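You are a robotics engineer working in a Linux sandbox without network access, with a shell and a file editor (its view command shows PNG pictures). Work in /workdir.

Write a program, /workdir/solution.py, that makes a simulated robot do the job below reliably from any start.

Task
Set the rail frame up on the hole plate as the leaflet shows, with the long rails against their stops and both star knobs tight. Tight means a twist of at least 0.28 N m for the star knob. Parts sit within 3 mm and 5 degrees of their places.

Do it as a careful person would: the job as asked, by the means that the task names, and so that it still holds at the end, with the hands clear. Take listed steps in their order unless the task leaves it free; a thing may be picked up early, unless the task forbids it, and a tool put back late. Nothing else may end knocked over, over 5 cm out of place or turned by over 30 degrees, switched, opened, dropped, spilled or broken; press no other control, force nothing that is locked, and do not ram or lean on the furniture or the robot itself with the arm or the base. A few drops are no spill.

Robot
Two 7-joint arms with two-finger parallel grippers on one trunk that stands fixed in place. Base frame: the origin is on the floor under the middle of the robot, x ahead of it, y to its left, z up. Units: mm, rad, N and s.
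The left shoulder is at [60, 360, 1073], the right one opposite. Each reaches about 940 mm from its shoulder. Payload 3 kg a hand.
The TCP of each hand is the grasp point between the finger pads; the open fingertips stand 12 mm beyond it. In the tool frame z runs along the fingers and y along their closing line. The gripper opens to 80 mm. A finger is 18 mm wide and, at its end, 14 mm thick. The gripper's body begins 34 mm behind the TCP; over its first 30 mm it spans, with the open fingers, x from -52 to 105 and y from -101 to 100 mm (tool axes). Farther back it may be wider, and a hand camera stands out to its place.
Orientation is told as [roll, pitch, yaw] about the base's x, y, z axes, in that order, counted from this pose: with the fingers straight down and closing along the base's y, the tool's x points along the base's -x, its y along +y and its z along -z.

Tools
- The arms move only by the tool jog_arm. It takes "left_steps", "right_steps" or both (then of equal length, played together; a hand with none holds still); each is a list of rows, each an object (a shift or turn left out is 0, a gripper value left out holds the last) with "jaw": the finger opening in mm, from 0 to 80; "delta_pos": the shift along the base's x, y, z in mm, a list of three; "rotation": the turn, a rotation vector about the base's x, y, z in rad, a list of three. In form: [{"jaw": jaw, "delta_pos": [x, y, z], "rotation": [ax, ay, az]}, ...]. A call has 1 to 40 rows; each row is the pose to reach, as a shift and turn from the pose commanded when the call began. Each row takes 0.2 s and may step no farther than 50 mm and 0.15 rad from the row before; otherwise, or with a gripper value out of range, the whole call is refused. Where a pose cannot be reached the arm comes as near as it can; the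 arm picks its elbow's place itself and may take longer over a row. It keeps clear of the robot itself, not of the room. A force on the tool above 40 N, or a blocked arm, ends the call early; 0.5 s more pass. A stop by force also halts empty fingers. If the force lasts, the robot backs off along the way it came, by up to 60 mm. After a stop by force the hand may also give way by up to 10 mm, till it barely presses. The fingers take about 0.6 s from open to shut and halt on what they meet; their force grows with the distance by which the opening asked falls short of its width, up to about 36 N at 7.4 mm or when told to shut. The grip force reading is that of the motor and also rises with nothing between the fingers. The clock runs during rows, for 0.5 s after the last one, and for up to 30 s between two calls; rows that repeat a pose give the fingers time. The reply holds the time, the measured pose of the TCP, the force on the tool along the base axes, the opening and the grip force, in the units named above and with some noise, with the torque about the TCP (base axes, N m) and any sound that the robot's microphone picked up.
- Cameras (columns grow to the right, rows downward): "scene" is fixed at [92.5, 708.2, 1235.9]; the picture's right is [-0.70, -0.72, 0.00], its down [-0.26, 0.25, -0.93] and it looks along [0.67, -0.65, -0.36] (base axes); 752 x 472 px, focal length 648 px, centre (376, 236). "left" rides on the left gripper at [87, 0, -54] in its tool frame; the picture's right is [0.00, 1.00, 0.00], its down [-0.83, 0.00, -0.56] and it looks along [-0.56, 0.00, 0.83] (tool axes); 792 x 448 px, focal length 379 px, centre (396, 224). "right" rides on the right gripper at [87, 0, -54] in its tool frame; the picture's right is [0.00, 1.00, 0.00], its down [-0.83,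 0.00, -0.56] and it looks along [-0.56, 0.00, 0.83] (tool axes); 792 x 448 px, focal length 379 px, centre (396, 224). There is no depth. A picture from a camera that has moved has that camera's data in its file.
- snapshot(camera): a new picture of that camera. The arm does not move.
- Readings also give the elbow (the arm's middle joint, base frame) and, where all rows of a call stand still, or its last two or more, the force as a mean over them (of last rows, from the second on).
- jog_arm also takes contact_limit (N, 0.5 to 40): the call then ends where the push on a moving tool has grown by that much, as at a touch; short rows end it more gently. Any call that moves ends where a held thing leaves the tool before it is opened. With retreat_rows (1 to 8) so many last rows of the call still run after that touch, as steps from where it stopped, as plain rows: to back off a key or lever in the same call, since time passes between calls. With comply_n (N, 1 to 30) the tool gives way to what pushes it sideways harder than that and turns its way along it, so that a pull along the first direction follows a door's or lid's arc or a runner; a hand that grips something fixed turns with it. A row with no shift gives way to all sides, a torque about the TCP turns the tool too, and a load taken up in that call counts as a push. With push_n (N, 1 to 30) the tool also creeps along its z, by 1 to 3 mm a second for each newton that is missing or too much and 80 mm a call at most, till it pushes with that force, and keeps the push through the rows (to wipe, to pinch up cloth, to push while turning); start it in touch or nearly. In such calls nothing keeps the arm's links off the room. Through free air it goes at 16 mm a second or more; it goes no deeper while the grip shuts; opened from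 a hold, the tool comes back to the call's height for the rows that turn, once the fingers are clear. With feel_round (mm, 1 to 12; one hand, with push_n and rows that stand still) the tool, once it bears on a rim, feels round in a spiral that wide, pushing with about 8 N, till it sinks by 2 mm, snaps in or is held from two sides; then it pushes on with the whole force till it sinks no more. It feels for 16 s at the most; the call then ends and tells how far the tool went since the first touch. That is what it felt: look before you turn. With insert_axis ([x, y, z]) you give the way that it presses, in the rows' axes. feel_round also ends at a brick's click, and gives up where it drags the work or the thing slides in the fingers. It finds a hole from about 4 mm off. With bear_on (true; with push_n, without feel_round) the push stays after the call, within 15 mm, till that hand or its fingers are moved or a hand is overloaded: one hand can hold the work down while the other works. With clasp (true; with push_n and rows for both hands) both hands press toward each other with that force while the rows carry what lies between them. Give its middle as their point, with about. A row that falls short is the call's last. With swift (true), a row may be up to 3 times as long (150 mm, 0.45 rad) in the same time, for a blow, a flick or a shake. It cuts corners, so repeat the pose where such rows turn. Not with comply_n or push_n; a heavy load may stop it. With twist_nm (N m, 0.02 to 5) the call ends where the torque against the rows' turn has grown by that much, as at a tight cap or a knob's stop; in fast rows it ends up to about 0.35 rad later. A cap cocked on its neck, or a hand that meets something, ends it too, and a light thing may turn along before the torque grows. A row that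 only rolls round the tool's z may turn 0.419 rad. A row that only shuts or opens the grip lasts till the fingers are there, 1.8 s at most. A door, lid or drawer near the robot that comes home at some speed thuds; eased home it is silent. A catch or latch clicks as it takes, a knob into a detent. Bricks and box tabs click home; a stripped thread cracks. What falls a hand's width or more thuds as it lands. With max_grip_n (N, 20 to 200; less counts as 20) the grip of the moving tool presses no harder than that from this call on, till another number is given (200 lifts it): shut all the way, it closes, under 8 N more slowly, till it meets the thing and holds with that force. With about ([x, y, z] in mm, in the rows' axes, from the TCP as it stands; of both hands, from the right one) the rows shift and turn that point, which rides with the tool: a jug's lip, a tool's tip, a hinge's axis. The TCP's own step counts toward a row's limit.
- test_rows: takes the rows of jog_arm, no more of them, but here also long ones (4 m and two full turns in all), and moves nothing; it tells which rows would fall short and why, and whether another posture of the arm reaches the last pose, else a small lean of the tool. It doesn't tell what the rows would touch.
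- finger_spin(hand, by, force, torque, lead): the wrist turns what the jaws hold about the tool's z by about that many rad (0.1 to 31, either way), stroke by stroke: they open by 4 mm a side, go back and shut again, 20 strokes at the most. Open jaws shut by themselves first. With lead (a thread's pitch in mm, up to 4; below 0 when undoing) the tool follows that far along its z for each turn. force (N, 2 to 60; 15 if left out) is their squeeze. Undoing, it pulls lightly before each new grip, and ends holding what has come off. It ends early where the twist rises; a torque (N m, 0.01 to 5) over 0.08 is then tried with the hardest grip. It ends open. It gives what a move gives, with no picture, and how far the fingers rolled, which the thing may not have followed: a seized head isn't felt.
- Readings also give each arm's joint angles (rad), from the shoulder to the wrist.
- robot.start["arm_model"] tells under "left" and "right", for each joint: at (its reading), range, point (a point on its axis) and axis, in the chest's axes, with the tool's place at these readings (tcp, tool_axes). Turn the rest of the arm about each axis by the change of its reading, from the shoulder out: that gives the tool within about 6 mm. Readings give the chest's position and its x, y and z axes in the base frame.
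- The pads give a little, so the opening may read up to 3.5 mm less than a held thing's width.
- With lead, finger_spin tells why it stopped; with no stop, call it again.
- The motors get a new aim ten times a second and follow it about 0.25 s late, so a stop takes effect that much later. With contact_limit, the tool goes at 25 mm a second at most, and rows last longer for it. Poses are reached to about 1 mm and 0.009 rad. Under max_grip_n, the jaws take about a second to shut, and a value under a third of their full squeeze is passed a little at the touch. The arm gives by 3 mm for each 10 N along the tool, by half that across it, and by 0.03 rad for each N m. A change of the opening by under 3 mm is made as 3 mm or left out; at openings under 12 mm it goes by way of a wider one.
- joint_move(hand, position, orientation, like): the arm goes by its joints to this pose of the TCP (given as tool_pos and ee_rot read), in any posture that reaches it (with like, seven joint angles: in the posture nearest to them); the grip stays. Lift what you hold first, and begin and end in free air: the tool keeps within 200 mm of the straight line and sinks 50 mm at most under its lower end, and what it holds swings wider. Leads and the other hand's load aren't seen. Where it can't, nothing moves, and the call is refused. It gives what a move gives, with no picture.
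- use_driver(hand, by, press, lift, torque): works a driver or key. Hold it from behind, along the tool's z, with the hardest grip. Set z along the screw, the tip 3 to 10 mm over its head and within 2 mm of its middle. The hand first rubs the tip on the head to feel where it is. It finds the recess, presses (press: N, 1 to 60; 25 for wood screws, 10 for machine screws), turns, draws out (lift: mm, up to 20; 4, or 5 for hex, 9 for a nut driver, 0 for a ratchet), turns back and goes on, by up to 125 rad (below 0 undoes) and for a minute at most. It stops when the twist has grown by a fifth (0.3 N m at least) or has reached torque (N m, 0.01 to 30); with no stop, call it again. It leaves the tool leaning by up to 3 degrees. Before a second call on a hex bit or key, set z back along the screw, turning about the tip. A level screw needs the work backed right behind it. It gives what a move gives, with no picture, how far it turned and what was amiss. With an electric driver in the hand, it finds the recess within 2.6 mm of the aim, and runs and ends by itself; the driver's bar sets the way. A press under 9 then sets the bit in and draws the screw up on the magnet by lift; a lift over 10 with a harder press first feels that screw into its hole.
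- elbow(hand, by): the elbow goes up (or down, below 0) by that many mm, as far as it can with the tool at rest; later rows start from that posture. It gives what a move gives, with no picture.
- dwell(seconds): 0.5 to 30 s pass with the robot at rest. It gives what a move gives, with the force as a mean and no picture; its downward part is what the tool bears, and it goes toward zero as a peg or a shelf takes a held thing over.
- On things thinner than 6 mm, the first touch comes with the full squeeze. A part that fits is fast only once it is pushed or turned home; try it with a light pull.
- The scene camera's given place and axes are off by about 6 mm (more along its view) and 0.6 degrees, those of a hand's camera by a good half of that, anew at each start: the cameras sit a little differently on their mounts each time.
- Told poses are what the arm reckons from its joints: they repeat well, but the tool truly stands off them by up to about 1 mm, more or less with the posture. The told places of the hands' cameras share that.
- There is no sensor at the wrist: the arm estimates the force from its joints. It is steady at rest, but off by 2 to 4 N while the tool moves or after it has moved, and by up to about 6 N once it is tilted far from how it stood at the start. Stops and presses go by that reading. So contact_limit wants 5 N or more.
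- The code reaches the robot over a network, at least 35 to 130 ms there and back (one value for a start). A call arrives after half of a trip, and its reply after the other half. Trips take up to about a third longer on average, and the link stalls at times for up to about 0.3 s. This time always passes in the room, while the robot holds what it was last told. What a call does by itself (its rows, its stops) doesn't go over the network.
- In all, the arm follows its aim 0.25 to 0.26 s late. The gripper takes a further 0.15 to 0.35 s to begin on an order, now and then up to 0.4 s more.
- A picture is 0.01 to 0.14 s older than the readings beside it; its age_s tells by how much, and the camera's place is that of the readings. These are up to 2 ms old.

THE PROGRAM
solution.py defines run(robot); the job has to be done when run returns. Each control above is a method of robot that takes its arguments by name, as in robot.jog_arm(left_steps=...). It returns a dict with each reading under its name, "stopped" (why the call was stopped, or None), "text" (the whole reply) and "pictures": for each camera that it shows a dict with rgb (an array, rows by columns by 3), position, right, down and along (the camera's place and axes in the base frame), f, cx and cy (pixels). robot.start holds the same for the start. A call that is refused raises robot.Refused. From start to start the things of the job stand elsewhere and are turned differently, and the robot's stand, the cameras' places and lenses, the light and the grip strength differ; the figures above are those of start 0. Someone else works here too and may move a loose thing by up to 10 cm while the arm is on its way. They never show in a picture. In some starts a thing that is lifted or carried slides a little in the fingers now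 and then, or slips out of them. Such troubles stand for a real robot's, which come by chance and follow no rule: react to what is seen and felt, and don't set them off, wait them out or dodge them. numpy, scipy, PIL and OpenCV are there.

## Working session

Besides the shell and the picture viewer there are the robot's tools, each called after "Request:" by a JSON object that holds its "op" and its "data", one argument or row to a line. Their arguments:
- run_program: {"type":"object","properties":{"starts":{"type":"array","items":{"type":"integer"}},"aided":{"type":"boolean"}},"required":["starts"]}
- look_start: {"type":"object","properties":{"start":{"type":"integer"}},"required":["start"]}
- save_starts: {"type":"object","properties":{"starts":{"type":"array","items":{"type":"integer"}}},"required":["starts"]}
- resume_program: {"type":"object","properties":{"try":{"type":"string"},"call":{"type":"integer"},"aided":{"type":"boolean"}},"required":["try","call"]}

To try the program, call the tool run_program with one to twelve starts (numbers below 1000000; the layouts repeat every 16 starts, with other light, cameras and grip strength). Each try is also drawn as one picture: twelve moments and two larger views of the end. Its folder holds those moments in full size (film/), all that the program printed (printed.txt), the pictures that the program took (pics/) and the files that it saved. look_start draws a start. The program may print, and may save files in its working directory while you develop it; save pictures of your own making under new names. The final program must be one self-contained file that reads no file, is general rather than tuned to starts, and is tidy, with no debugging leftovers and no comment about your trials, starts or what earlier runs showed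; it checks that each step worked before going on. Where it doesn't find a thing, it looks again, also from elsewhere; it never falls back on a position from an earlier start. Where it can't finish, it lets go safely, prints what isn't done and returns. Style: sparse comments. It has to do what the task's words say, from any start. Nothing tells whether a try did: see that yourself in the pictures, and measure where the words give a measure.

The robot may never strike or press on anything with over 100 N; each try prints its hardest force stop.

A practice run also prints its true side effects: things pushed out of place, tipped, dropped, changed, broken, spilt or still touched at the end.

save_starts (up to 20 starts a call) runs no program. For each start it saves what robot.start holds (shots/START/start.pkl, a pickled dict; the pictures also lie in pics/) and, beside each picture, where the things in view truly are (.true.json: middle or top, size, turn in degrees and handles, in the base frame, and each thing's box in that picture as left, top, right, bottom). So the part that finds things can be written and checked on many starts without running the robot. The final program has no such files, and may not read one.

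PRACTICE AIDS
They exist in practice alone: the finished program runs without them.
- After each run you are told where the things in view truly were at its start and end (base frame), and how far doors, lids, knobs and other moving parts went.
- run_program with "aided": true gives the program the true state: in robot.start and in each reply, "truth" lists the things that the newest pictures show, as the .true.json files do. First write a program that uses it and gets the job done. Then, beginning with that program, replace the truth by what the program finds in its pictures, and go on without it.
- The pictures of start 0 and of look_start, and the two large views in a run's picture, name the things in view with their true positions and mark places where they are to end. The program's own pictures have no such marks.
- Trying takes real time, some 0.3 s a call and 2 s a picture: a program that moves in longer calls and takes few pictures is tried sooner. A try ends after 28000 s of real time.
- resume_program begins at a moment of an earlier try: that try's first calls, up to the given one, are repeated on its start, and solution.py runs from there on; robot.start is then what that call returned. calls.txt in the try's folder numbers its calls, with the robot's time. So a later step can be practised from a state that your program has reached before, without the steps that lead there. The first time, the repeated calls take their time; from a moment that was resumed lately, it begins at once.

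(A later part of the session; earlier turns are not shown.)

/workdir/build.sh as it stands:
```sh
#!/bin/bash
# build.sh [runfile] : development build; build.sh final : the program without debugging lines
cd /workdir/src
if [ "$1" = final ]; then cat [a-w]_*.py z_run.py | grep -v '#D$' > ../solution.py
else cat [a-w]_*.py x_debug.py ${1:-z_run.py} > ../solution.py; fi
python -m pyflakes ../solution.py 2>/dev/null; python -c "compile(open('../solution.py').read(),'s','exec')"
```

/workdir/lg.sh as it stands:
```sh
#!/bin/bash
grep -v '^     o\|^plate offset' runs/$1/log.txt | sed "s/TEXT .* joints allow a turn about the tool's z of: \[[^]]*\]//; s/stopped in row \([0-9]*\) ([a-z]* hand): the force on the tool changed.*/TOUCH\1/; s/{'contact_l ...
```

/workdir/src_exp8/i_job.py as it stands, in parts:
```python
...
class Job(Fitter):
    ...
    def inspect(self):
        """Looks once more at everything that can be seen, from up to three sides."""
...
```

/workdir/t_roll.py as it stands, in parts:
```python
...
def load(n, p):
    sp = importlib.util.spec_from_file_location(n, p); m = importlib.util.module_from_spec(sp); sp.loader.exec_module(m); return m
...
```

View /tmp/m.png

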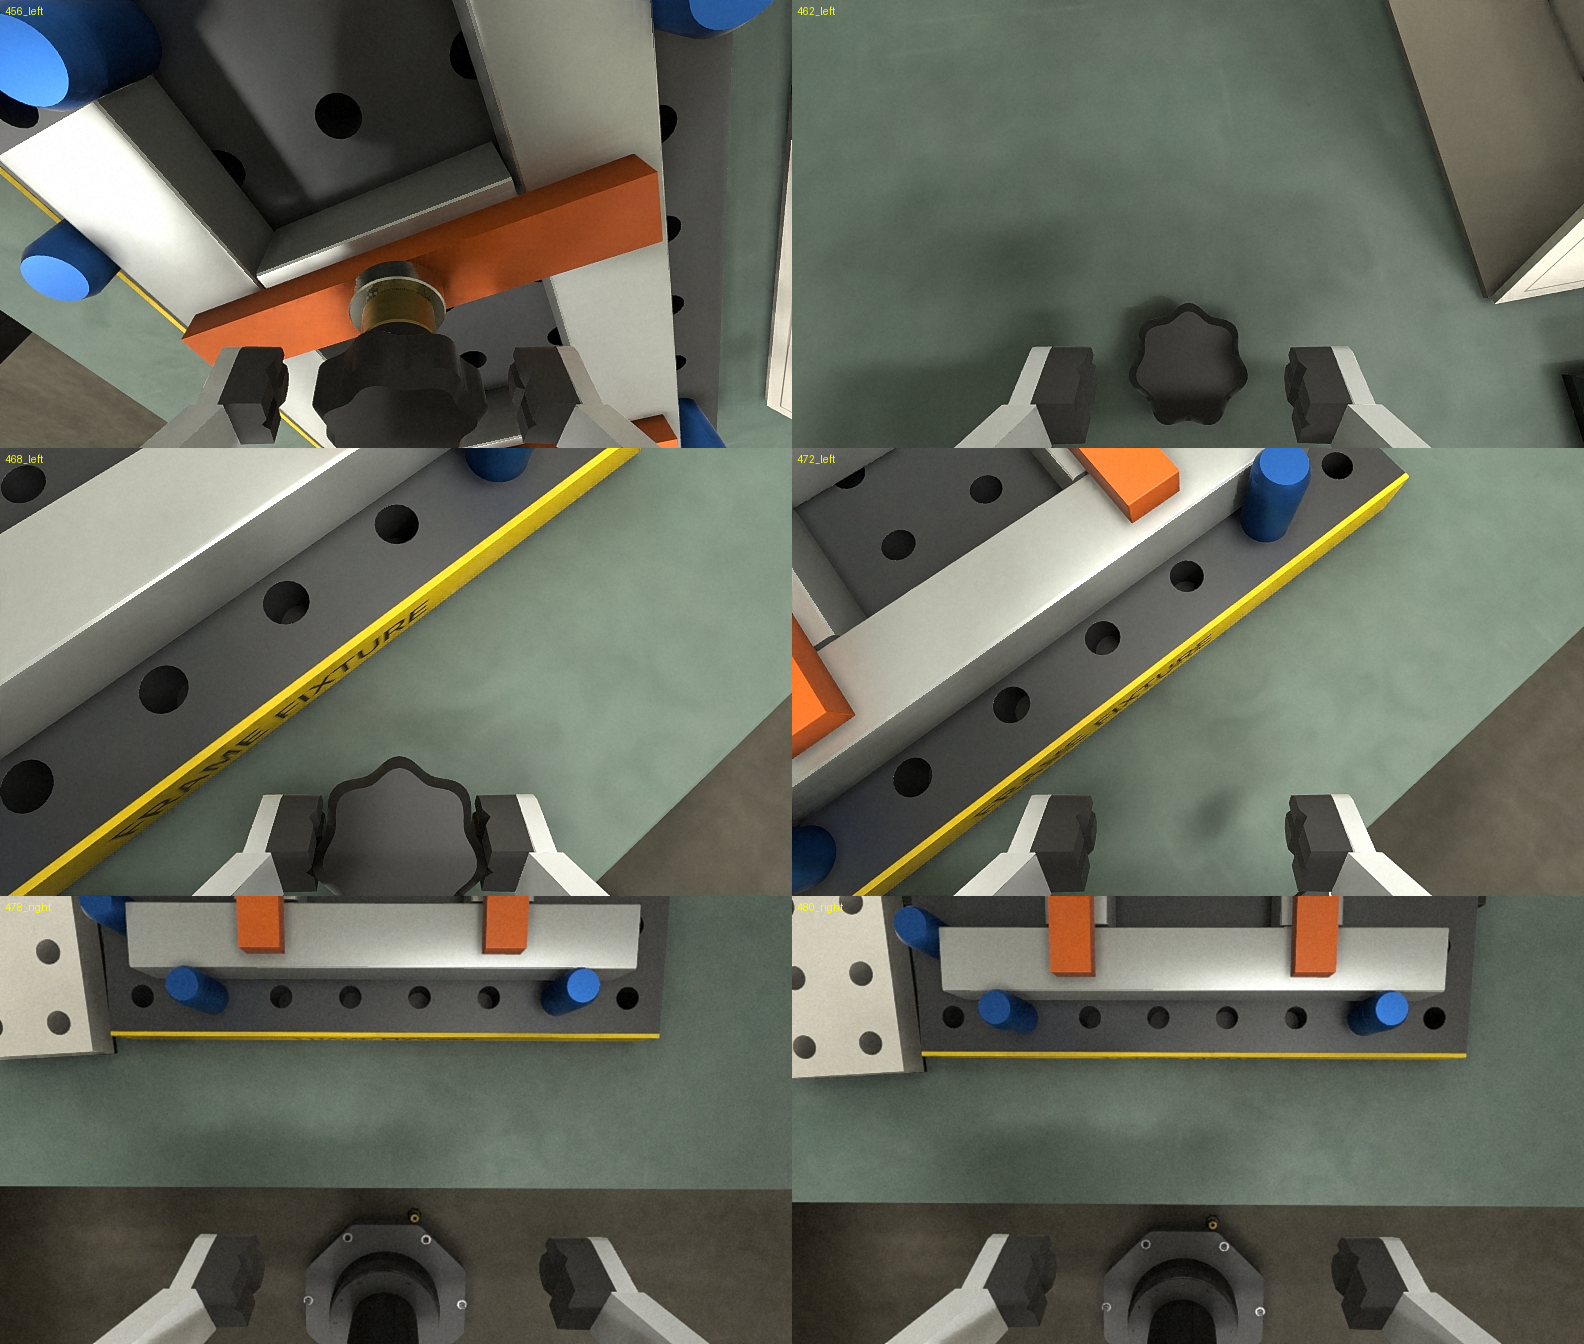

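```bash
cd /workdir && cat > solution.py <<'E'
def run(robot):
    print(robot.start['text'][:600])
    for n in range(3):
        r = robot.jog_arm(left_steps=[{'delta_pos': [0, 0, -min(k, 8) * 25 / 8]} for k in range(1, 10)], contact_limit=7)
        print(n, r['stopped'], r['left_tool_pos'], r['left_wrist_force'], r['clock'])
        if r['left_tool_pos'][2] < robot.start['left_tool_pos'][2] - 22: break
E
```

```text
(no output)
```

Request:
{"op": "resume_program", "data": {
  "try": "040_start361",
  "call": 419
}}

```text
start 361: the program ran to its end; ended at 994 s after 3 calls; force stops 0; side effects: fx knob1 is still touched; picture: runs/041_start361/film.png
truly, at the start (base frame, mm): stop pin middle [658.0, 269.0, 775.0], turned -86.0 degrees; stop pin middle [661.0, 219.0, 775.0], turned -86.0 degrees; stop pin middle [708.0, 272.0, 775.0], turned -86.0 degrees; stop pin middle [711.0, 222.0, 775.0], turned -86.0 degrees; stop pin middle [758.0, 275.0, 775.0], turned -86.0 degrees; stop pin middle [761.0, 225.0, 775.0], turned -86.0 degrees; earth post middle [811.0, 228.0, 778.0], turned -86.0 degrees; long frame rail middle [580.0, 167.0, 755.0], turned -95.0 degrees; short frame rail middle [722.0, -289.0, 755.0], turned 0.0 degrees; clamp bar middle [846.0, -400.0, 756.0], turned 4.0 degrees; thrust washer middle [712.0, -411.0, 754.0], turned -86.0 degrees; long frame rail middle [594.0, -186.0, 755.0], turned -83.0 degrees; short frame rail middle [855.0, -276.0, 755.0], turned -20.0 degrees; clamp bar middle [851.0, -455.0, 756.0], turned 4.0 degrees; thrust washer middle [716.0, -465.0, 754.0], turned -86.0 degrees; star knob middle [708.0, 406.0, 757.0], turned -114.0 degrees
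truly, at the end (base frame, mm): stop pin middle [880.0, 105.0, 777.0], turned -144.0 degrees; stop pin middle [679.0, -145.0, 777.0], turned -101.0 degrees; stop pin middle [680.0, 105.0, 777.0], turned -145.0 degrees; stop pin middle [830.0, 155.0, 777.0], turned -86.0 degrees; stop pin middle [730.0, 155.0, 777.0], turned -134.0 degrees; stop pin middle [880.0, -145.0, 777.0], turned -124.0 degrees; earth post middle [780.0, -195.0, 780.0], turned -135.0 degrees; long frame rail middle [712.0, -20.0, 783.0], turned -90.0 degrees; short frame rail middle [780.0, 54.0, 783.0], turned 0.0 degrees; clamp bar middle [780.0, 55.0, 804.0], turned 0.0 degrees; thrust washer middle [780.0, 55.0, 814.0], turned -47.0 degrees; long frame rail middle [848.0, -20.0, 783.0], turned -90.0 degrees; short frame rail middle [779.0, -95.0, 783.0], turned 0.0 degrees; clamp bar middle [780.0, -95.0, 804.0], turned 0.0 degrees; thrust washer middle [780.0, -96.0, 814.0], turned -74.0 degrees; star knob middle [780.0, 55.0, 835.0], turned 177.0 degrees
taken
0 None [595.3, -29.5, 790.6] [-2.8, -2.3, 0.1] 991.3
1 None [596.0, -30.6, 785.9] [-1.6, -2.4, 1.6] 992.5
2 None [596.2, -30.4, 780.4] [-2.0, -2.1, 2.9] 993.7
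```

```bash
cd /workdir && cat > solution.py <<'E'
def run(robot):
    print(robot.dwell(seconds=0.5)['text'])
    rows = [{'delta_pos': [0, 0, -min(k, 8) * 25 / 8]} for k in range(1, 10)]
    print(robot.test_rows(left_steps=rows)['text'])
    for n in range(2):
        r = robot.jog_arm(left_steps=rows, contact_limit=7)
        print(n, r['text'])
E
```

```text
(no output)
```

Request:
{"op": "resume_program", "data": {
  "try": "040_start361",
  "call": 419
}}

```text
start 361: the program ran to its end; ended at 994 s after 4 calls; force stops 0; side effects: fx knob1 is still touched; picture: runs/042_start361/film.png
truly, at the start (base frame, mm): stop pin middle [658.0, 269.0, 775.0], turned -86.0 degrees; stop pin middle [661.0, 219.0, 775.0], turned -86.0 degrees; stop pin middle [708.0, 272.0, 775.0], turned -86.0 degrees; stop pin middle [711.0, 222.0, 775.0], turned -86.0 degrees; stop pin middle [758.0, 275.0, 775.0], turned -86.0 degrees; stop pin middle [761.0, 225.0, 775.0], turned -86.0 degrees; earth post middle [811.0, 228.0, 778.0], turned -86.0 degrees; long frame rail middle [580.0, 167.0, 755.0], turned -95.0 degrees; short frame rail middle [722.0, -289.0, 755.0], turned 0.0 degrees; clamp bar middle [846.0, -400.0, 756.0], turned 4.0 degrees; thrust washer middle [712.0, -411.0, 754.0], turned -86.0 degrees; long frame rail middle [594.0, -186.0, 755.0], turned -83.0 degrees; short frame rail middle [855.0, -276.0, 755.0], turned -20.0 degrees; clamp bar middle [851.0, -455.0, 756.0], turned 4.0 degrees; thrust washer middle [716.0, -465.0, 754.0], turned -86.0 degrees; star knob middle [708.0, 406.0, 757.0], turned -114.0 degrees
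truly, at the end (base frame, mm): stop pin middle [880.0, 105.0, 777.0], turned -144.0 degrees; stop pin middle [679.0, -145.0, 777.0], turned -101.0 degrees; stop pin middle [680.0, 105.0, 777.0], turned -145.0 degrees; stop pin middle [830.0, 155.0, 777.0], turned -86.0 degrees; stop pin middle [730.0, 155.0, 777.0], turned -134.0 degrees; stop pin middle [880.0, -145.0, 777.0], turned -124.0 degrees; earth post middle [780.0, -195.0, 780.0], turned -135.0 degrees; long frame rail middle [712.0, -20.0, 783.0], turned -90.0 degrees; short frame rail middle [780.0, 54.0, 783.0], turned 0.0 degrees; clamp bar middle [780.0, 55.0, 804.0], turned 0.0 degrees; thrust washer middle [780.0, 55.0, 814.0], turned -47.0 degrees; long frame rail middle [848.0, -20.0, 783.0], turned -90.0 degrees; short frame rail middle [779.0, -95.0, 783.0], turned 0.0 degrees; clamp bar middle [780.0, -95.0, 804.0], turned 0.0 degrees; thrust washer middle [780.0, -96.0, 814.0], turned -74.0 degrees; star knob middle [780.0, 55.0, 835.0], turned 177.0 degrees
, -0.005, -0.574, -3.26]
left_elbow: [305.8, 213.2, 1229.9]
right_tool_pos: [469.8, -510.3, 1026.3]
right_ee_rot: [-0.002, 0.101, -2.241]
right_wrist_force: [1.4, -0.8, -0.9]
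right_mean force: [1.39, -0.82, -0.97]
right_moment: [-0.07, 0.31, 0.23]
right_opening: 80.0
right_grip_force: 0.0
right_joint angles: [-0.248, -0.293, -0.131, 2.519, 0.075, 0.888, 1.82]
right_elbow: [44.9, -367.0, 1399.3]
chest position: [-0.1, -0.1, 1072.8]
chest axes: [[1.0, 0.0, 0.0], [0.0, 1.0, 0.0], [0.0, 0.0, 1.0]]
left hand would fall short: row 2, 3, 4, 5, 6, 7, 8, 9 (row 2: joint 6 at its end (1 is at the shoulder); short by 3.0 mm and 0.0 rad; another posture of the arm reaches the last pose)
0 clock: 992.5
left_tool_pos: [595.1, -29.6, 790.4]
left_ee_rot: [0.007, 0.801, 2.47]
left_wrist_force: [-1.9, -2.4, 2.0]
left_moment: [0.27, 0.09, 0.07]
left_opening: 40.6
left_grip_force: 34.5
left_joint angles: [0.487, 0.827, 0.147, 2.1, 0.012, -0.578, -3.286]
left_elbow: [309.1, 215.2, 1227.2]
left hand out of reach, approached as far as the arm can: row 2 (row 2: joint 6 at its end (1 is at the shoulder); short by 3.0 mm and 0.0 rad)
right_tool_pos: [469.8, -510.3, 1026.3]
right_ee_rot: [-0.002, 0.101, -2.241]
right_wrist_force: [1.4, -0.9, -1.0]
right_moment: [-0.06, 0.31, 0.23]
right_opening: 80.0
right_grip_force: 0.1
right_joint angles: [-0.248, -0.293, -0.133, 2.519, 0.075, 0.888, 1.82]
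right_elbow: [44.9, -367.0, 1399.3]
left joints allow a turn about the tool's z of: [0.698, -5.585]
chest position: [-0.1, -0.1, 1072.8]
chest axes: [[1.0, 0.0, 0.0], [0.0, 1.0, 0.0], [0.0, 0.0, 1.0]]
1 clock: 993.7
left_tool_pos: [596.2, -30.1, 786.0]
left_ee_rot: [0.007, 0.794, 2.47]
left_wrist_force: [-2.4, -2.0, 2.9]
left_moment: [0.47, 0.23, 0.25]
left_opening: 40.6
left_grip_force: 34.8
left_joint angles: [0.536, 0.834, 0.084, 2.089, -0.038, -0.569, -3.21]
left_elbow: [305.0, 206.9, 1225.0]
left hand out of reach, approached as far as the arm can: row 3 (row 3: joint 6 at its end (1 is at the shoulder); short by 4.0 mm and 0.0 rad)
right_tool_pos: [469.8, -510.3, 1026.3]
right_ee_rot: [-0.002, 0.101, -2.241]
right_wrist_force: [1.1, -0.7, -1.2]
right_moment: [-0.06, 0.29, 0.25]
right_opening: 80.0
right_grip_force: 0.1
right_joint angles: [-0.248, -0.293, -0.131, 2.519, 0.075, 0.888, 1.82]
right_elbow: [44.9, -367.0, 1399.3]
left joints allow a turn about the tool's z of: [0.698, -5.585]
chest position: [-0.1, -0.1, 1072.8]
chest axes: [[1.0, 0.0, 0.0], [0.0, 1.0, 0.0], [0.0, 0.0, 1.0]]
```

```bash
cd /workdir && cat src/g_plan.py && cat t_ik.py | head -60 && python - <<'E'
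import pickle
s=pickle.load(open('shots/0/start.pkl','rb'))
print(s['arm_model']['left'])
E
```

```text
# ---------------------------------------------------------------- grips

class Grip:
    """A way to hold a part: `tool` is the tool's pose in the part's frame."""

    def __init__(self, width, height, tilt, along=0.0, roll=0.0, yaw=0.0, back=0.0, cost=0.0):
        self.width, self.cost, self.jaw, self.square = width, cost, width + 11, not roll
        self.tool = drawn_back(pose([along, 0, height], turn(x=roll) @ aim(yaw, tilt)), back)


def graded(**choices):
    """Every mix of the choices, each given best first, at a cost that grows with its rank."""
    choices = {key: np.atleast_1d(values) for key, values in choices.items()}
    ranks = itertools.product(*(range(len(values)) for values in choices.values()))
    return [Grip(cost=0.4 * sum(rank), **{key: choices[key][i] for key, i in zip(choices, rank)}) for rank in ranks]


GRIPS = {
    PIN: graded(width=25, height=[48, 52], tilt=[0.42, 0.3, 0.58]),
    POST: graded(width=22, height=58, tilt=[0.42, 0.3, 0.58]),
    WASHER: graded(width=30, height=[9, 12, 15], tilt=[0.3, 0.15, 0.45, 0]),
    KNOB: graded(width=41.5, height=[29, 33], tilt=[0.0, 0.2, 0.4], yaw=np.pi / 2),
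    BAR: graded(width=25, height=[14, 17], tilt=[0.3, 0.4, 0.15]),
    SHORT_RAIL: graded(width=40, height=[28, 32], tilt=[0.36, 0.25, 0.48], along=[-12, -22, -32, 12, 25],
                       roll=[0, 0.1, -0.1, 0.2, -0.2]),
    LONG_RAIL: graded(width=40, height=[28, 31], tilt=[0.2, 0.46, 0.56], along=[0, 10, -10, 20, -20]),
}

FROM_FOOT = [sign * tilt for tilt in (1.57, 1.85, 2.1, 2.35, 2.6, 2.9) for sign in (-1, 1)]
FROM_HEAD = [sign * tilt for tilt in (1.3, 1.05, 0.8, 0.55, 0.25) for sign in (-1, 1)]
ON_SIDE = [QUARTER, -QUARTER]


def across(shape, tilts, *sections):
    """Grips across a turned part, at sections given as (width, height), in which the fingers touch no more of it."""
    grips = [grip for width, height in sections for grip in graded(width=width, height=height, tilt=tilts, back=[3, 7])]
    return [grip for grip in grips if clearance(grip.tool, grip.width + 1, shape.cloud, -np.inf) > 0]


def by_ends(shape):
    return graded(width=shape.height, height=shape.height / 2, tilt=0, roll=ON_SIDE, back=[4, 7])


# A fallen part is taken so that its usual grip stays free for the other hand.
FALLEN_GRIPS = {
    PIN: across(PIN, FROM_FOOT, (15.7, 8), (25, 26)),
    POST: across(POST, FROM_FOOT, (15.7, 8), (26, 24)),
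    KNOB: across(KNOB, FROM_FOOT[2:], (22, 6), (22, 3)),
    WASHER: [],
    BAR: graded(width=12, height=6, tilt=[0.4, 0.2], along=-60, roll=ON_SIDE, back=5),
    SHORT_RAIL: graded(width=30, height=15, tilt=[0.45, 0.3], along=-38, roll=ON_SIDE, back=10),
    LONG_RAIL: graded(width=30, height=15, tilt=[0.4, 0.2], along=-70, roll=ON_SIDE, back=8),
}

# Further grips, good enough to move a part from an awkward spot to a better one.
MAKESHIFT_GRIPS = {
    PIN: across(PIN, FROM_FOOT + FROM_HEAD, (25, 36), (25, 52)) + by_ends(PIN),
    POST: across(POST, FROM_FOOT + FROM_HEAD, (16, 41), (22, 58)) + across(POST, FROM_HEAD, (26, 24)) + by_ends(POST),
    KNOB: across(KNOB, FROM_FOOT + FROM_HEAD, (41.5, 28), (22, 6)) + by_ends(KNOB),
    WASHER: graded(width=30, height=[13, 16.5], tilt=[0.3, 0.45, 0.6, 0, -0.2], roll=[0, 0.12, -0.12]),
    BAR: graded(width=25, height=[15, 18], tilt=[0.3, 0.5, 0.65, 0], along=[-25, -45, -65, 30, 60]),
    SHORT_RAIL: graded(width=40, height=[30, 34], tilt=[0.6, 0.75, 0], along=[-25, -36, 0, 30], roll=[0, 0.15, -0.15])
    + graded(width=30, height=15, tilt=[0.3, 0.55, 0], along=[0, -28], roll=ON_SIDE, back=12),
    LONG_RAIL: graded(width=40, height=31, tilt=[0.3, 0], along=[0, 35, -35], roll=[0, 0.15, -0.15])
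    + graded(width=30, height=15, tilt=[0.3, 0], along=[0, 30, -30], roll=ON_SIDE, back=12),
}


# The gap in mm that a hand keeps from other things. Its model is generous, so at a pinch it may feel its way closer.
MARGIN, TIGHT = 0.5, -3.0


def spins(shape, grip):
    """The turns about its own axis that leave a part feeling the same to the fingers."""
    step = np.pi if isinstance(shape, Block) else shape.period / 2 if grip.width > 40 and shape.period else 0.16
    return np.arange(0, 2 * np.pi - 0.01, step)


def pose_cost(hand, tool, jaw, cloud, margin):
    if tool[2, 2] > -0.5 or not hand.reaches(tool, 713.5 - margin):
        return np.inf
    gap = min(clearance(tool, jaw, cloud), clearance(raised(tool, 22), jaw, cloud) + 1)
    stretch, roll = hand.wrist(tool)
    awkward = 0.25 * abs(roll - 2.8) + 5 * max(0, roll - 3.55) + 0.05 * max(0, stretch - 695) + 2 * abs(tool[2, 1])
    return np.inf if gap < margin else awkward + 0.3 * max(0, 4.5 - gap) ** 2


def best_tool(hand, where, shape, grip, cloud, margin=MARGIN):
    """The cheapest of the like poses in which a hand can hold a part, with its cost."""
    options = (spun(where, angle) @ grip.tool for angle in spins(shape, grip))
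    return min(((pose_cost(hand, T, grip.jaw, cloud, margin), T) for T in options), key=lambda option: option[0])


AROUND = np.pi / 6 * np.array([0, 6, 3, -3, 1, -1, 5, -5, 2, -2, 4, -4])


def bearing(points):
    """The direction across which a cloud is longest, seen from above."""
    x, y = np.linalg.eigh(np.cov(points[:, :2].T))[1][:, 0]
    return np.arctan2(y, x)


def from_behind(shape, cloud, angle):
    """The tool's poses with an edge of the shut fingertips beside a part, on the side that `angle` points to."""
    middle, back = (cloud.min(0) + cloud.max(0)) / 2, turn(z=angle)[:, 0]
    level = cloud[:, 2].max() - 3.5 if isinstance(shape, Block) or shape is WASHER else middle[2]
    for tilt, flip in itertools.product((0.35, 0.1, 0.6, -0.25), (1, -1)):
        gap = ((cloud - middle) @ back + np.tan(max(tilt, 0)) * (cloud[:, 2] - level)).max() + 1.3
        edge = pose([*(middle + gap * back)[:2], level], aim(angle + np.pi * (flip < 0), flip * tilt))
        yield edge @ pose([9 * flip, 0, -12])


def from_above(shape, cloud, angle):
    """The tool's poses with the shut fingertips on top of a part; a little past the top if it may roll."""
    top = cloud[cloud[:, 2] > cloud[:, 2].max() - 1] + 6 * turn(z=angle)[:, 0] * (shape in (*PEGS, KNOB))
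    middle, near = top.mean(0), top[top[:, 0].argmin()]
    for share, tilt, yaw in itertools.product((0, 0.8), (0.15, 0, 0.35, 0.6, 0.85), angle + AROUND):
        yield pose(middle + share * (near - middle), aim(yaw, tilt)) @ pose([9 * (tilt > 0), 0, -12])


def meeting(giver, taker, grips, cloud):
    """How one hand can pass its part to the other in one of these grips: (giver's tool, taker's tool, grip) or None."""
    shape, held = giver.part.shape, inverse(giver.grip)
    body = hand_cloud(held, giver.width + 11)
    stances = [(1.5 * abs(bank) + abs(yaw) + z / 50, pose([-70, 0, z], turn(z=yaw) @ turn(y=-0.2) @ turn(x=bank)))
               for bank in (0, 0.4, -0.4, 0.7, -0.7) for yaw in (0, 0.35, -0.35, 0.7, -0.7) for z in (95, 125, 175)]
    best, least = None, np.inf
    for grip in grips:
        for angle in spins(shape, grip)[::1 if shape.period else 2]:
            tool = spun(np.eye(4), angle) @ grip.tool
            gap = min(clearance(drawn_back(tool, way), grip.jaw, body, floor=-np.inf) for way in (0, 20))
            cost = grip.cost + 0.3 * max(0, 6 - gap) ** 2 - 3 * held[:3, 2] @ tool[:3, 2]
            down, aside = unit(held[:3, 2] + tool[:3, 2]), giver.side * unit(tool[:3, 2] - held[:3, 2])
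            level = pose(R=np.array([np.cross(down, aside), aside, -down]))
            for effort, stance in stances:
                if gap >= 1 and cost + effort < least:
                    tools = {giver: stance @ level @ held, taker: stance @ level @ tool}
                    total = cost + effort + 0.3 * sum((hand.wrist(T)[1] - 0.85) ** 2 for hand, T in tools.items())
                    if total < least and all(hand.at_ease(T) and clearance(T, 60, cloud) > 15
                                             for hand, T in tools.items()):
                        best, least = (*tools.values(), grip), total
    return best


from t_off import *
def exact(hand,T):
    """nominal elbow-up: stretch, roll, bend"""
    z=T[:3,2]; out=T[:3,3]-207*z-hand.shoulder; fore=out
    for _ in range(6):
        radial=unit(fore-(fore@z)*z)
        w=out-88*radial; d=min(np.linalg.norm(w),719); u=unit(w)
        a=(327**2-393**2+d*d)/(2*d); h=np.sqrt(max(327**2-a*a,0))
        fore=w-a*u-h*unit(UP-(UP@u)*u)
    roll=hand.side*np.arctan2(radial@T[:3,1],-radial@T[:3,0])
    return np.linalg.norm(w),0.85+wrap(roll-0.85),np.arccos(unit(fore)@z)
if __name__=='__main__':
    job=jobat('023_start332',0)
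    for p in job.parts: p.pose=None
    cloud=job.cloud(pose([-70,0,TABLE]),Part(PIN))
    for shape in (PIN,POST,KNOB,BAR,SHORT_RAIL,LONG_RAIL):
        print(shape.name,len(FALLEN_GRIPS[shape]))
        for g in FALLEN_GRIPS[shape][::1 if isinstance(shape,Block) else 5]:
            for giver,taker in ((job.left,job.right),(job.right,job.left)):
                giver.part,giver.grip,giver.width=Part(shape),inverse(g.tool),g.width
                t0=time.time();m=meeting(giver,taker,[q for q in GRIPS[shape] if q.square],cloud);t0=time.time()-t0
                if m is None: print('   none');continue
                print('  ',giver.name[0],np.round(giver.wrist(m[0]),2),np.round(exact(giver,m[0]),2),'|',np.round(taker.wrist(m[1]),2),np.round(exact(taker,m[1]),2),m[0][:3,2],m[1][:3,2],round(m[0][2,3]),round(t0,1))
{'at': [-0.011, -0.15882, 0.01047, 2.30523, 0.00192, 0.99536, -0.00262], 'range': [[-2.86234, 2.86234], [-1.72788, 1.72788], [-2.86234, 2.86234], [0.10472, 3.03687], [-2.86234, 2.86234], [-0.57596, 3.12414], [-3.64774, 2.07694]], 'point': [[60.0, 360.0, 0.0], [60.0, 360.0, 0.0], [10.0, 359.5, 312.0], [91.5, 359.5, 325.1], [458.5, 359.9, 185.2], [458.5, 359.9, 185.2], [546.5, 360.1, 78.2]], 'axis': [[0.0, 0.0, -1.0], [-0.0109, 0.9999, 0.0], [0.1582, 0.0017, -0.9874], [-0.0006, 1.0, 0.0017], [-0.8388, -0.0014, 0.5444], [-0.0017, 1.0, 0.0], [0.0003, 0.0, 1.0]], 'slides': [False, False, False, False, False, False, False], 'tcp': [546.5, 360.1, -21.8], 'tool_axes': [[-1.0, 0.0008, 0.0003], [0.0008, 1.0, 0.0], [-0.0003, 0.0, -1.0]]}
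```

```bash
cd /workdir && cat src/x_debug.py && sed -n 1,90p src/a_head.py && head -c 1500 runs/039_start252/log.txt
```

```text
import os, pickle, time
np.set_printoptions(precision=2, suppress=True, linewidth=200)
LOG = open('log.txt', 'w')
COUNT = [0]


def note(*things):
    print(*things, file=LOG, flush=True)


def log_call(hand, control, arguments):
    r = hand.reply
    rows = arguments.get(hand.name + '_steps', [])
    opts = {k: v for k, v in arguments.items() if not k.endswith('_steps') and k != 'hand'}
    note('  %.1f' % r['clock'], hand.name[0], control[:3], len(rows), opts or '', hand.tool[:3, 3], 'F', hand.read('wrist_force'),
         'jaw', hand.read('opening'), hand.read('grip_force'), r['stopped'] or '', r.get('sound') or '')
    if control != 'jog_arm' or r['stopped'] or 'feel_round' in opts or any(w in r['text'] for w in ('short', 'thud', 'click', 'heard')):
        note('     TEXT', ' | '.join(l for l in r['text'].split('\n') if not l.startswith(('left_', 'right_', 'chest', 'clock', 'truth')))[:600])


def log_truth(reply):
    for t in reply.get('truth') or []:
        if isinstance(t, dict) and 'centre' in t:
            note('   TRUTH', t['name'], np.array(t['centre']) - [780, -20, 768], t.get('yaw'), t.get('size'))


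def overlay(picture, shape, T, tag):
    im = cv2.resize((255 * (picture.raw['rgb'] / 255) ** 0.7).astype(np.uint8), None, fx=1.5, fy=1.5, interpolation=cv2.INTER_CUBIC)
    for u in (picture.project(seen_edges(picture, shape, T)[0]) + 0.5) * 1.5 - 0.5:
        cv2.circle(im, (int(round(u[0] * 16)), int(round(u[1] * 16))), 10, (255, 0, 255), -1, cv2.LINE_AA, 4)
    COUNT[0] += 1
    name = 'o%03d_%s_%s' % (COUNT[0], tag, shape.name.split()[0])
    cv2.imwrite(name + '.jpg', im[..., ::-1])
    pickle.dump(dict(raw=picture.raw, jaw=picture.jaw, camera=picture.camera, tool=picture.tool, T=T, shape=shape.name), open(name + '.pkl', 'wb'))
    note('    ', name)


def save_state(job, name):
    state = dict(hands={h.name: (h.plate, h.mount, h.bias) for h in (job.left, job.right)}, leaflet=job.leaflet.pose,
                 parts=[(p.pose, p.place) for p in job.parts])
    pickle.dump(state, open('state_%s.pkl' % name, 'wb'))
    note('STATE', name, job.robot.dwell(seconds=0.5)['clock'])


def load_state(job, path):
    state = pickle.load(open(path, 'rb'))
    for h in (job.left, job.right):
        h.plate, h.mount, h.bias = state['hands'][h.name]
    L = state['leaflet']
    if L is not None and L.shape != (4, 4):
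        a, b = L[0], L[-28]
        L = pose((a + b) / 2 + [0, 6, 0], turn(z=np.arctan2(*(a - b)[1::-1])) @ turn(x=1.066)) @ pose([0, 160, -60])
    job.leaflet.pose = L
    for p, (T, place) in zip(job.parts, state['parts']):
        p.pose, p.place = T, (T if place is True else None if place is False else place)


"""Sets the rail frame up on the hole plate, in the order of the leaflet.

Both hand cameras are calibrated on the plate's hole grid. Every part is found by fitting its
outline to a picture, is measured again in the fingers, and is checked after it is let go.
Poses are 4 x 4 matrices in mm, counted from the middle of the plate's top: x away from the
robot, y to its left. A part's origin is the middle of its underside.
"""
import contextlib
import functools
import itertools

import cv2
import numpy as np
from scipy.optimize import least_squares
from scipy.spatial.transform import Rotation

UP = np.array([0.0, 0.0, 1.0])
QUARTER = np.pi / 2
TABLE = -28.0
FINGERS_DOWN = np.diag([-1.0, 1.0, -1.0])


class Trouble(Exception):
    """The job cannot go on."""


class Setback(Trouble):
    """A step did not work out, but may be tried again."""


# ---------------------------------------------------------------- poses

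def turn(x=0.0, y=0.0, z=0.0):
    return Rotation.from_rotvec([x, y, z]).as_matrix()


def rotvec(R):
    return Rotation.from_matrix(R).as_rotvec()


def pose(p=(0, 0, 0), R=np.eye(3)):
    T = np.eye(4)
    T[:3, :3], T[:3, 3] = R, p
    return T


def inverse(T):
    return pose(-T[:3, :3].T @ T[:3, 3], T[:3, :3].T)


def apply(T, points):
    return np.asarray(points, float) @ T[:3, :3].T + T[:3, 3]


def shifted(T, shift):
    return pose(T[:3, 3] + shift, T[:3, :3])


def raised(T, height):
    return shifted(T, height * UP)


def spun(T, angle):
    return T @ pose(R=turn(z=angle))


def drawn_back(T, distance):
    return T @ pose([0, 0, -distance])


def moved_in(frame, change, T):
    return frame @ change @ inverse(frame) @ T


def heading(T):
    return np.arctan2(T[1, 0], T[0, 0])


def apart(A, B):
    return np.linalg.norm(A[:2, 3] - B[:2, 3])


def askew(A, B):
    return np.linalg.norm(rotvec(A[:3, :3] @ B[:3, :3].T))


def lean(T):
    return np.arccos(np.clip(T[2, 2], -1, 1))


STEP finding the parts 0
  1.6 l jog 5  [ 469.5  470.7 1030. ] F [-0.4, -3.2, 0.7] jaw 80.1 0.0  
  2.7 r jog 3  [ 559.8 -110.1 1060.5] F [0.8, 0.4, -1.2] jaw 80.1 0.0  
  4.7 r jog 6  [ -89.68 -110.21  189.48] F [0.5, -1.3, -0.2] jaw 80.1 0.0  
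  7.1 r jog 9  [ -60.22 -110.02  134.95] F [0.0, 1.1, -1.6] jaw 80.1 0.1  
  9.8 r jog 10  [ -60.3  -109.83  150.07] F [0.8, 0.2, -1.7] jaw 80.1 0.0  
  12.9 r jog 12  [ -19.79 -109.37  160.13] F [-0.8, 1.7, -1.2] jaw 80.1 0.1  
  15.7 r jog 11  [  -0.27 -110.52  160.55] F [1.9, -0.5, -2.5] jaw 80.1 0.0  
  17.0 r jog 3  [  10.43 -109.92  109.52] F [-0.9, -0.3, -1.1] jaw 80.1 0.1  
CAL right [-0.6794, -0.91403, 1.4749, -0.00306, 0.00448, -0.00385] [779.82, -20.97, 767.23] 0.00137 0.18
  18.9 r jog 2  [   9.74 -111.99  134.93] F [2.1, 0.4, -1.1] jaw 80.1 0.0  
  21.1 r jog 8  [  9.26 -29.79 190.63] F [2.5, -1.3, -0.7] jaw 80.1 0.0  
leaflet [292.92 103.69  83.03]
  24.0 r jog 11  [  30.41 -350.34  189.33] F [1.3, 1.4, -3.1] jaw 80.1 0.1  
  25.9 r jog 6  [-110.28 -349.36  190.15] F [2.4, -1.6, -1.0] jaw 80.1 0.0  
  28.0 r jog 7  [-199.67 -189.87  189.77] F [0.6, -0.3, -1.1] jaw 80.1 0.0  
  36.6 r jog 40  [-292.82 -442.04  248.94] F [-0.9, -0.2, -1.1] jaw 80.1 0.0  
  39.0 r jog 9  [-310.49 -490.11  260.04] F [1.8, 0.3, -2.4] jaw 80.1 0.0  
  41.9 l jog 12  [-89.8 109.4 189.5] F [-2.4, -0.3, 1.1] jaw 80.1 0.1  
  44.4 l jog 9  [-59.68 110.32 135.21] F [-1.4, -0.4, 2.3] jaw 80.1 0.0  
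  47.0 l jog 10  [-60.2  109.59 150.67] F [-2.5, -1
```

```bash
cd /workdir && ./build.sh && cat t_off.py && cat > t_bend.py <<'E'
import json, glob, numpy as np, collections
def bend(side, p, z):
    out = p - 207 * z - np.array([60, 360 * side, 1073.])
    r = np.linalg.norm(out - (out @ z) * z) - 88
    d = np.hypot(r, out @ z)
    return np.arctan2(r, out @ z) - np.arccos(min(1, (d * d + 47624) / (785.6 * d))) - 0.212, d
for run in sorted(glob.glob('runs/038_*') + glob.glob('runs/040_*')):
    rows = []
    for f in glob.glob(run + '/pics/*.json'):
        if 'scene' in f or 'true' in f: continue
        j = json.load(open(f)); a, dn = np.array(j['along']), np.array(j['down'])
        z = 0.83 * a - 0.56 * dn; x = -0.56 * a - 0.83 * dn; z /= np.linalg.norm(z)
        p = np.array(j['position']) - 87 * x + 54 * z
        b, d = bend(1 if 'left' in f else -1, p, z)
        if p[2] < 900: rows.append((round(b, 2), f.split('/')[-1][:-5], p.round().tolist(), round(np.arccos(-z[2]), 2)))
    print(run[5:], sorted(rows)[:3])
E
python t_bend.py | sed 's/np.float64//g'
```

```text
from t_case import *
class Rb: start={}
exec(open('src/x_debug.py').read().split('def load_state')[1].join(['def load_state','']))
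def jobat(run,n):
    job=Job(Rb);load_state(job,'runs/%s/state_%02d.pkl'%(run,n));return job
def why(job,hand,spot):
    grip,above=Grip(hand.width,0,0),raised(spot,3);grip.tool=inverse(hand.grip);shape=hand.part.shape
    cloud=job.cloud(above,hand.part);out=[]
    for a in spins(shape,grip)[:2]:
        T=spun(above,a)@grip.tool
        out.append((round(T[2,2],2),np.round(hand.wrist(T),2).tolist(),round(float(clearance(T,grip.jaw,cloud)),1),round(float(clearance(T,grip.jaw,cloud[:0])),1)))
    return out
038_start344 [((-0.03), '058_left', [657.0, 310.0, 834.0], (0.41)), ((0.01), '077_left', [658.0, 258.0, 833.0], (0.42)), ((0.02), '254_right', [668.0, -328.0, 808.0], (0.35))]
038_start345 [((-0.56), '468_left', [596.0, -30.0, 793.0], (0.79)), ((-0.51), '475_left', [596.0, -30.0, 820.0], (0.78)), ((0.01), '077_left', [660.0, 218.0, 833.0], (0.42))]
038_start346 [((0.08), '227_right', [687.0, -274.0, 808.0], (0.36)), ((0.09), '101_left', [679.0, 105.0, 826.0], (0.41)), ((0.1), '109_left', [679.0, 107.0, 836.0], (0.42))]
038_start347 [((0.06), '076_left', [701.0, 307.0, 834.0], (0.41)), ((0.08), '228_right', [692.0, -287.0, 809.0], (0.36)), ((0.09), '101_left', [679.0, 104.0, 826.0], (0.41))]
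038_start348 [((0.02), '228_right', [662.0, -281.0, 809.0], (0.36)), ((0.06), '076_left', [704.0, 238.0, 832.0], (0.42)), ((0.09), '101_left', [680.0, 106.0, 825.0], (0.41))]
038_start349 [((0.05), '076_left', [688.0, 243.0, 834.0], (0.41)), ((0.05), '468_left', [597.0, -30.0, 792.0], (0.39)), ((0.05), '472_left', [598.0, -30.0, 808.0], (0.41))]
038_start350 [((0.06), '231_right', [685.0, -296.0, 808.0], (0.36)), ((0.07), '082_left', [691.0, 260.0, 834.0], (0.41)), ((0.09), '109_left', [678.0, 105.0, 826.0], (0.41))]
038_start351 [((0.06), '440_left', [598.0, -30.0, 792.0], (0.39)), ((0.07), '444_left', [598.0, -29.0, 808.0], (0.4)), ((0.08), '101_left', [680.0, 106.0, 825.0], (0.42))]
038_start352 [((0.05), '457_left', [597.0, -30.0, 792.0], (0.4)), ((0.06), '229_right', [686.0, -326.0, 810.0], (0.36)), ((0.06), '462_left', [598.0, -29.0, 809.0], (0.4))]
038_start353 [((0.02), '228_right', [662.0, -299.0, 809.0], (0.36)), ((0.09), '058_left', [726.0, 283.0, 834.0], (0.42)), ((0.09), '103_left', [680.0, 105.0, 826.0], (0.41))]
038_start354 [((0.03), '247_right', [659.0, -268.0, 808.0], (0.35)), ((0.05), '231_right', [678.0, -266.0, 808.0], (0.36)), ((0.06), '058_left', [709.0, 299.0, 831.0], (0.41))]
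038_start355 [((-0.57), '461_left', [596.0, -29.0, 793.0], (0.79)), ((-0.51), '468_left', [597.0, -29.0, 821.0], (0.78)), ((-0.01), '455_left', [921.0, 415.0, 810.0], (0.79))]
040_start356 [((0.07), '246_right', [689.0, -265.0, 808.0], (0.36)), ((0.09), '103_left', [680.0, 104.0, 827.0], (0.41)), ((0.1), '113_left', [678.0, 105.0, 837.0], (0.42))]
040_start357 [((0.03), '223_right', [666.0, -265.0, 807.0], (0.35)), ((0.06), '459_left', [598.0, -29.0, 792.0], (0.39)), ((0.06), '463_left', [598.0, -30.0, 809.0], (0.41))]
040_start358 [((0.06), '227_right', [671.0, -284.0, 808.0], (0.35)), ((0.08), '104_left', [679.0, 106.0, 825.0], (0.42)), ((0.11), '111_left', [680.0, 106.0, 835.0], (0.41))]
040_start359 [((-0.01), '058_left', [672.0, 285.0, 833.0], (0.42)), ((0.03), '076_left', [682.0, 236.0, 833.0], (0.42)), ((0.08), '103_left', [679.0, 105.0, 825.0], (0.42))]
040_start360 [((-0.02), '076_left', [659.0, 309.0, 834.0], (0.42)), ((0.01), '058_left', [659.0, 259.0, 833.0], (0.42)), ((0.07), '226_right', [687.0, -276.0, 809.0], (0.35))]
040_start361 [((-0.57), '468_left', [595.0, -29.0, 792.0], (0.8)), ((-0.51), '472_left', [595.0, -30.0, 835.0], (0.8)), ((0.01), '076_left', [660.0, 218.0, 834.0], (0.42))]
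040_start362 [((0.08), '237_right', [686.0, -274.0, 809.0], (0.36)), ((0.09), '110_left', [680.0, 104.0, 825.0], (0.42)), ((0.1), '117_left', [679.0, 105.0, 835.0], (0.42))]
040_start363 [((0.05), '076_left', [702.0, 307.0, 834.0], (0.42)), ((0.07), '230_right', [694.0, -289.0, 808.0], (0.36)), ((0.09), '101_left', [680.0, 105.0, 826.0], (0.41))]
040_start364 [((0.04), '230_right', [662.0, -282.0, 809.0], (0.36)), ((0.07), '078_left', [703.0, 236.0, 831.0], (0.42)), ((0.08), '103_left', [679.0, 104.0, 824.0], (0.42))]
040_start365 [((-0.07), '316_left', [572.0, 201.0, 900.0], (0.49)), ((0.01), '058_left', [686.0, 295.0, 833.0], (0.42)), ((0.05), '076_left', [688.0, 245.0, 834.0], (0.41))]
040_start366 [((0.05), '480_left', [598.0, -30.0, 792.0], (0.4)), ((0.06), '076_left', [693.0, 259.0, 833.0], (0.42)), ((0.06), '233_right', [684.0, -295.0, 809.0], (0.36))]
040_start367 [((0.05), '469_left', [597.0, -30.0, 791.0], (0.4)), ((0.06), '474_left', [597.0, -29.0, 809.0], (0.4)), ((0.07), '231_right', [696.0, -289.0, 810.0], (0.36))]
```

```bash
cd /workdir && grep -n "wrist(" src/[a-w]_*.py && python - <<'E'
from edit import sub
import inspect, edit
print(inspect.getsource(edit))
E
ls runs/039_start252 | grep state | tr '\n' ' '; cat t_case.py | head -20; grep -n "def set_down" -A14 src/h_cell.py
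```

```text
src/f_hand.py:53:    def wrist(self, T):
src/f_hand.py:63:        stretch, roll = self.wrist(T)
src/f_hand.py:68:        droop = np.tan(0.048 * np.sqrt(max(720 - self.wrist(T)[0], 0)))
src/f_hand.py:74:        beyond = max(0.0, self.wrist(T)[0] - 712)
src/f_hand.py:84:        about = np.arctan2(out[1], out[0]) - self.side * self.wrist(T)[1]
src/g_plan.py:83:    stretch, roll = hand.wrist(tool)
src/g_plan.py:138:                    total = cost + effort + 0.3 * sum((hand.wrist(T)[1] - 0.85) ** 2 for hand, T in tools.items())
src/i_job.py:229:        note('meeting', given[:3, 3], given[:3, 2], tool[:3, 3], tool[:3, 2], giver.wrist(given), taker.wrist(tool))  #D
src/i_job.py:524:        tool = min(tools, key=lambda T: abs(hand.wrist(T)[1] - 0.85))
def sub(f,a,b):
    f='/workdir/src/'+f.split('/')[-1]
    s=open(f).read(); assert s.count(a)==1,(f,s.count(a),a); open(f,'w').write(s.replace(a,b))
def between(f,a,b,new):
    f='/workdir/src/'+f.split('/')[-1]
    s=open(f).read(); assert s.count(a)==1,(f,a); i=s.index(a); j=s.index(b,i+1) if b else len(s); open(f,'w').write(s[:i]+new+s[j:])

state_00.pkl state_01.pkl state_02.pkl state_03.pkl state_04.pkl state_05.pkl state_06.pkl state_07.pkl state_08.pkl state_09.pkl state_10.pkl state_11.pkl state_12.pkl state_13.pkl state_14.pkl state_15.pkl state_16.pkl state_17.pkl state_19.pkl from dev import *
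def block(run,step):
    L=open('runs/'+run+'/log.txt').read().split('\n')
    a=[i for i,l in enumerate(L) if l.startswith('STEP '+step)][0]
    b=([i for i,l in enumerate(L) if l.startswith('STEP') and i>a]+[len(L)])[0]
    return L[a:b]
def crop(f,at=None,w=330,h=240,show=True):
    p,shape,T=loadpic(f)
    im=draw(p,[(shape,T)] if show else [],1.5)
    u=(p.project(apply(T,shape.height/2*UP) if at is None else np.array(at,float))*1.5).astype(int)
    x=int(np.clip(u[0]-w//2,0,im.shape[1]-w));y=int(np.clip(u[1]-h//2,0,im.shape[0]-h))
    return im[y:y+h,x:x+w].copy()
if __name__=='__main__':
  ims=[]
  for run,step,at in [('208','earth',(86,218,-4)),('210','earth',None),('212','earth',None),('214','earth',None),('215','earth',None),('218','earth',None),('223','earth',(73,222,-5)),('221','earth',None),('214','left short',(-60,-351,0)),('219','left short',None),('208','left star',None),('209','left star',(48,135,17)),('210','left star',(-26,372,0)),('219','right star',(-109,232,-11)),('221','right star',(154,247,-11)),('214','left washer',None),('208','right washer',None),('214','right washer',None),('217','far long',None),('219','near long',None)]:
    run='019_start'+run;B=block(run,step)
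    fs=[l.strip() for l in B if l.strip().endswith(('examine_earth','examine_short','examine_star','examine_washer','examine_long'))]
    fs=['runs/%s/%s.pkl'%(run,f) for f in fs]
    if at is None: f=fs[1]
    else:
```

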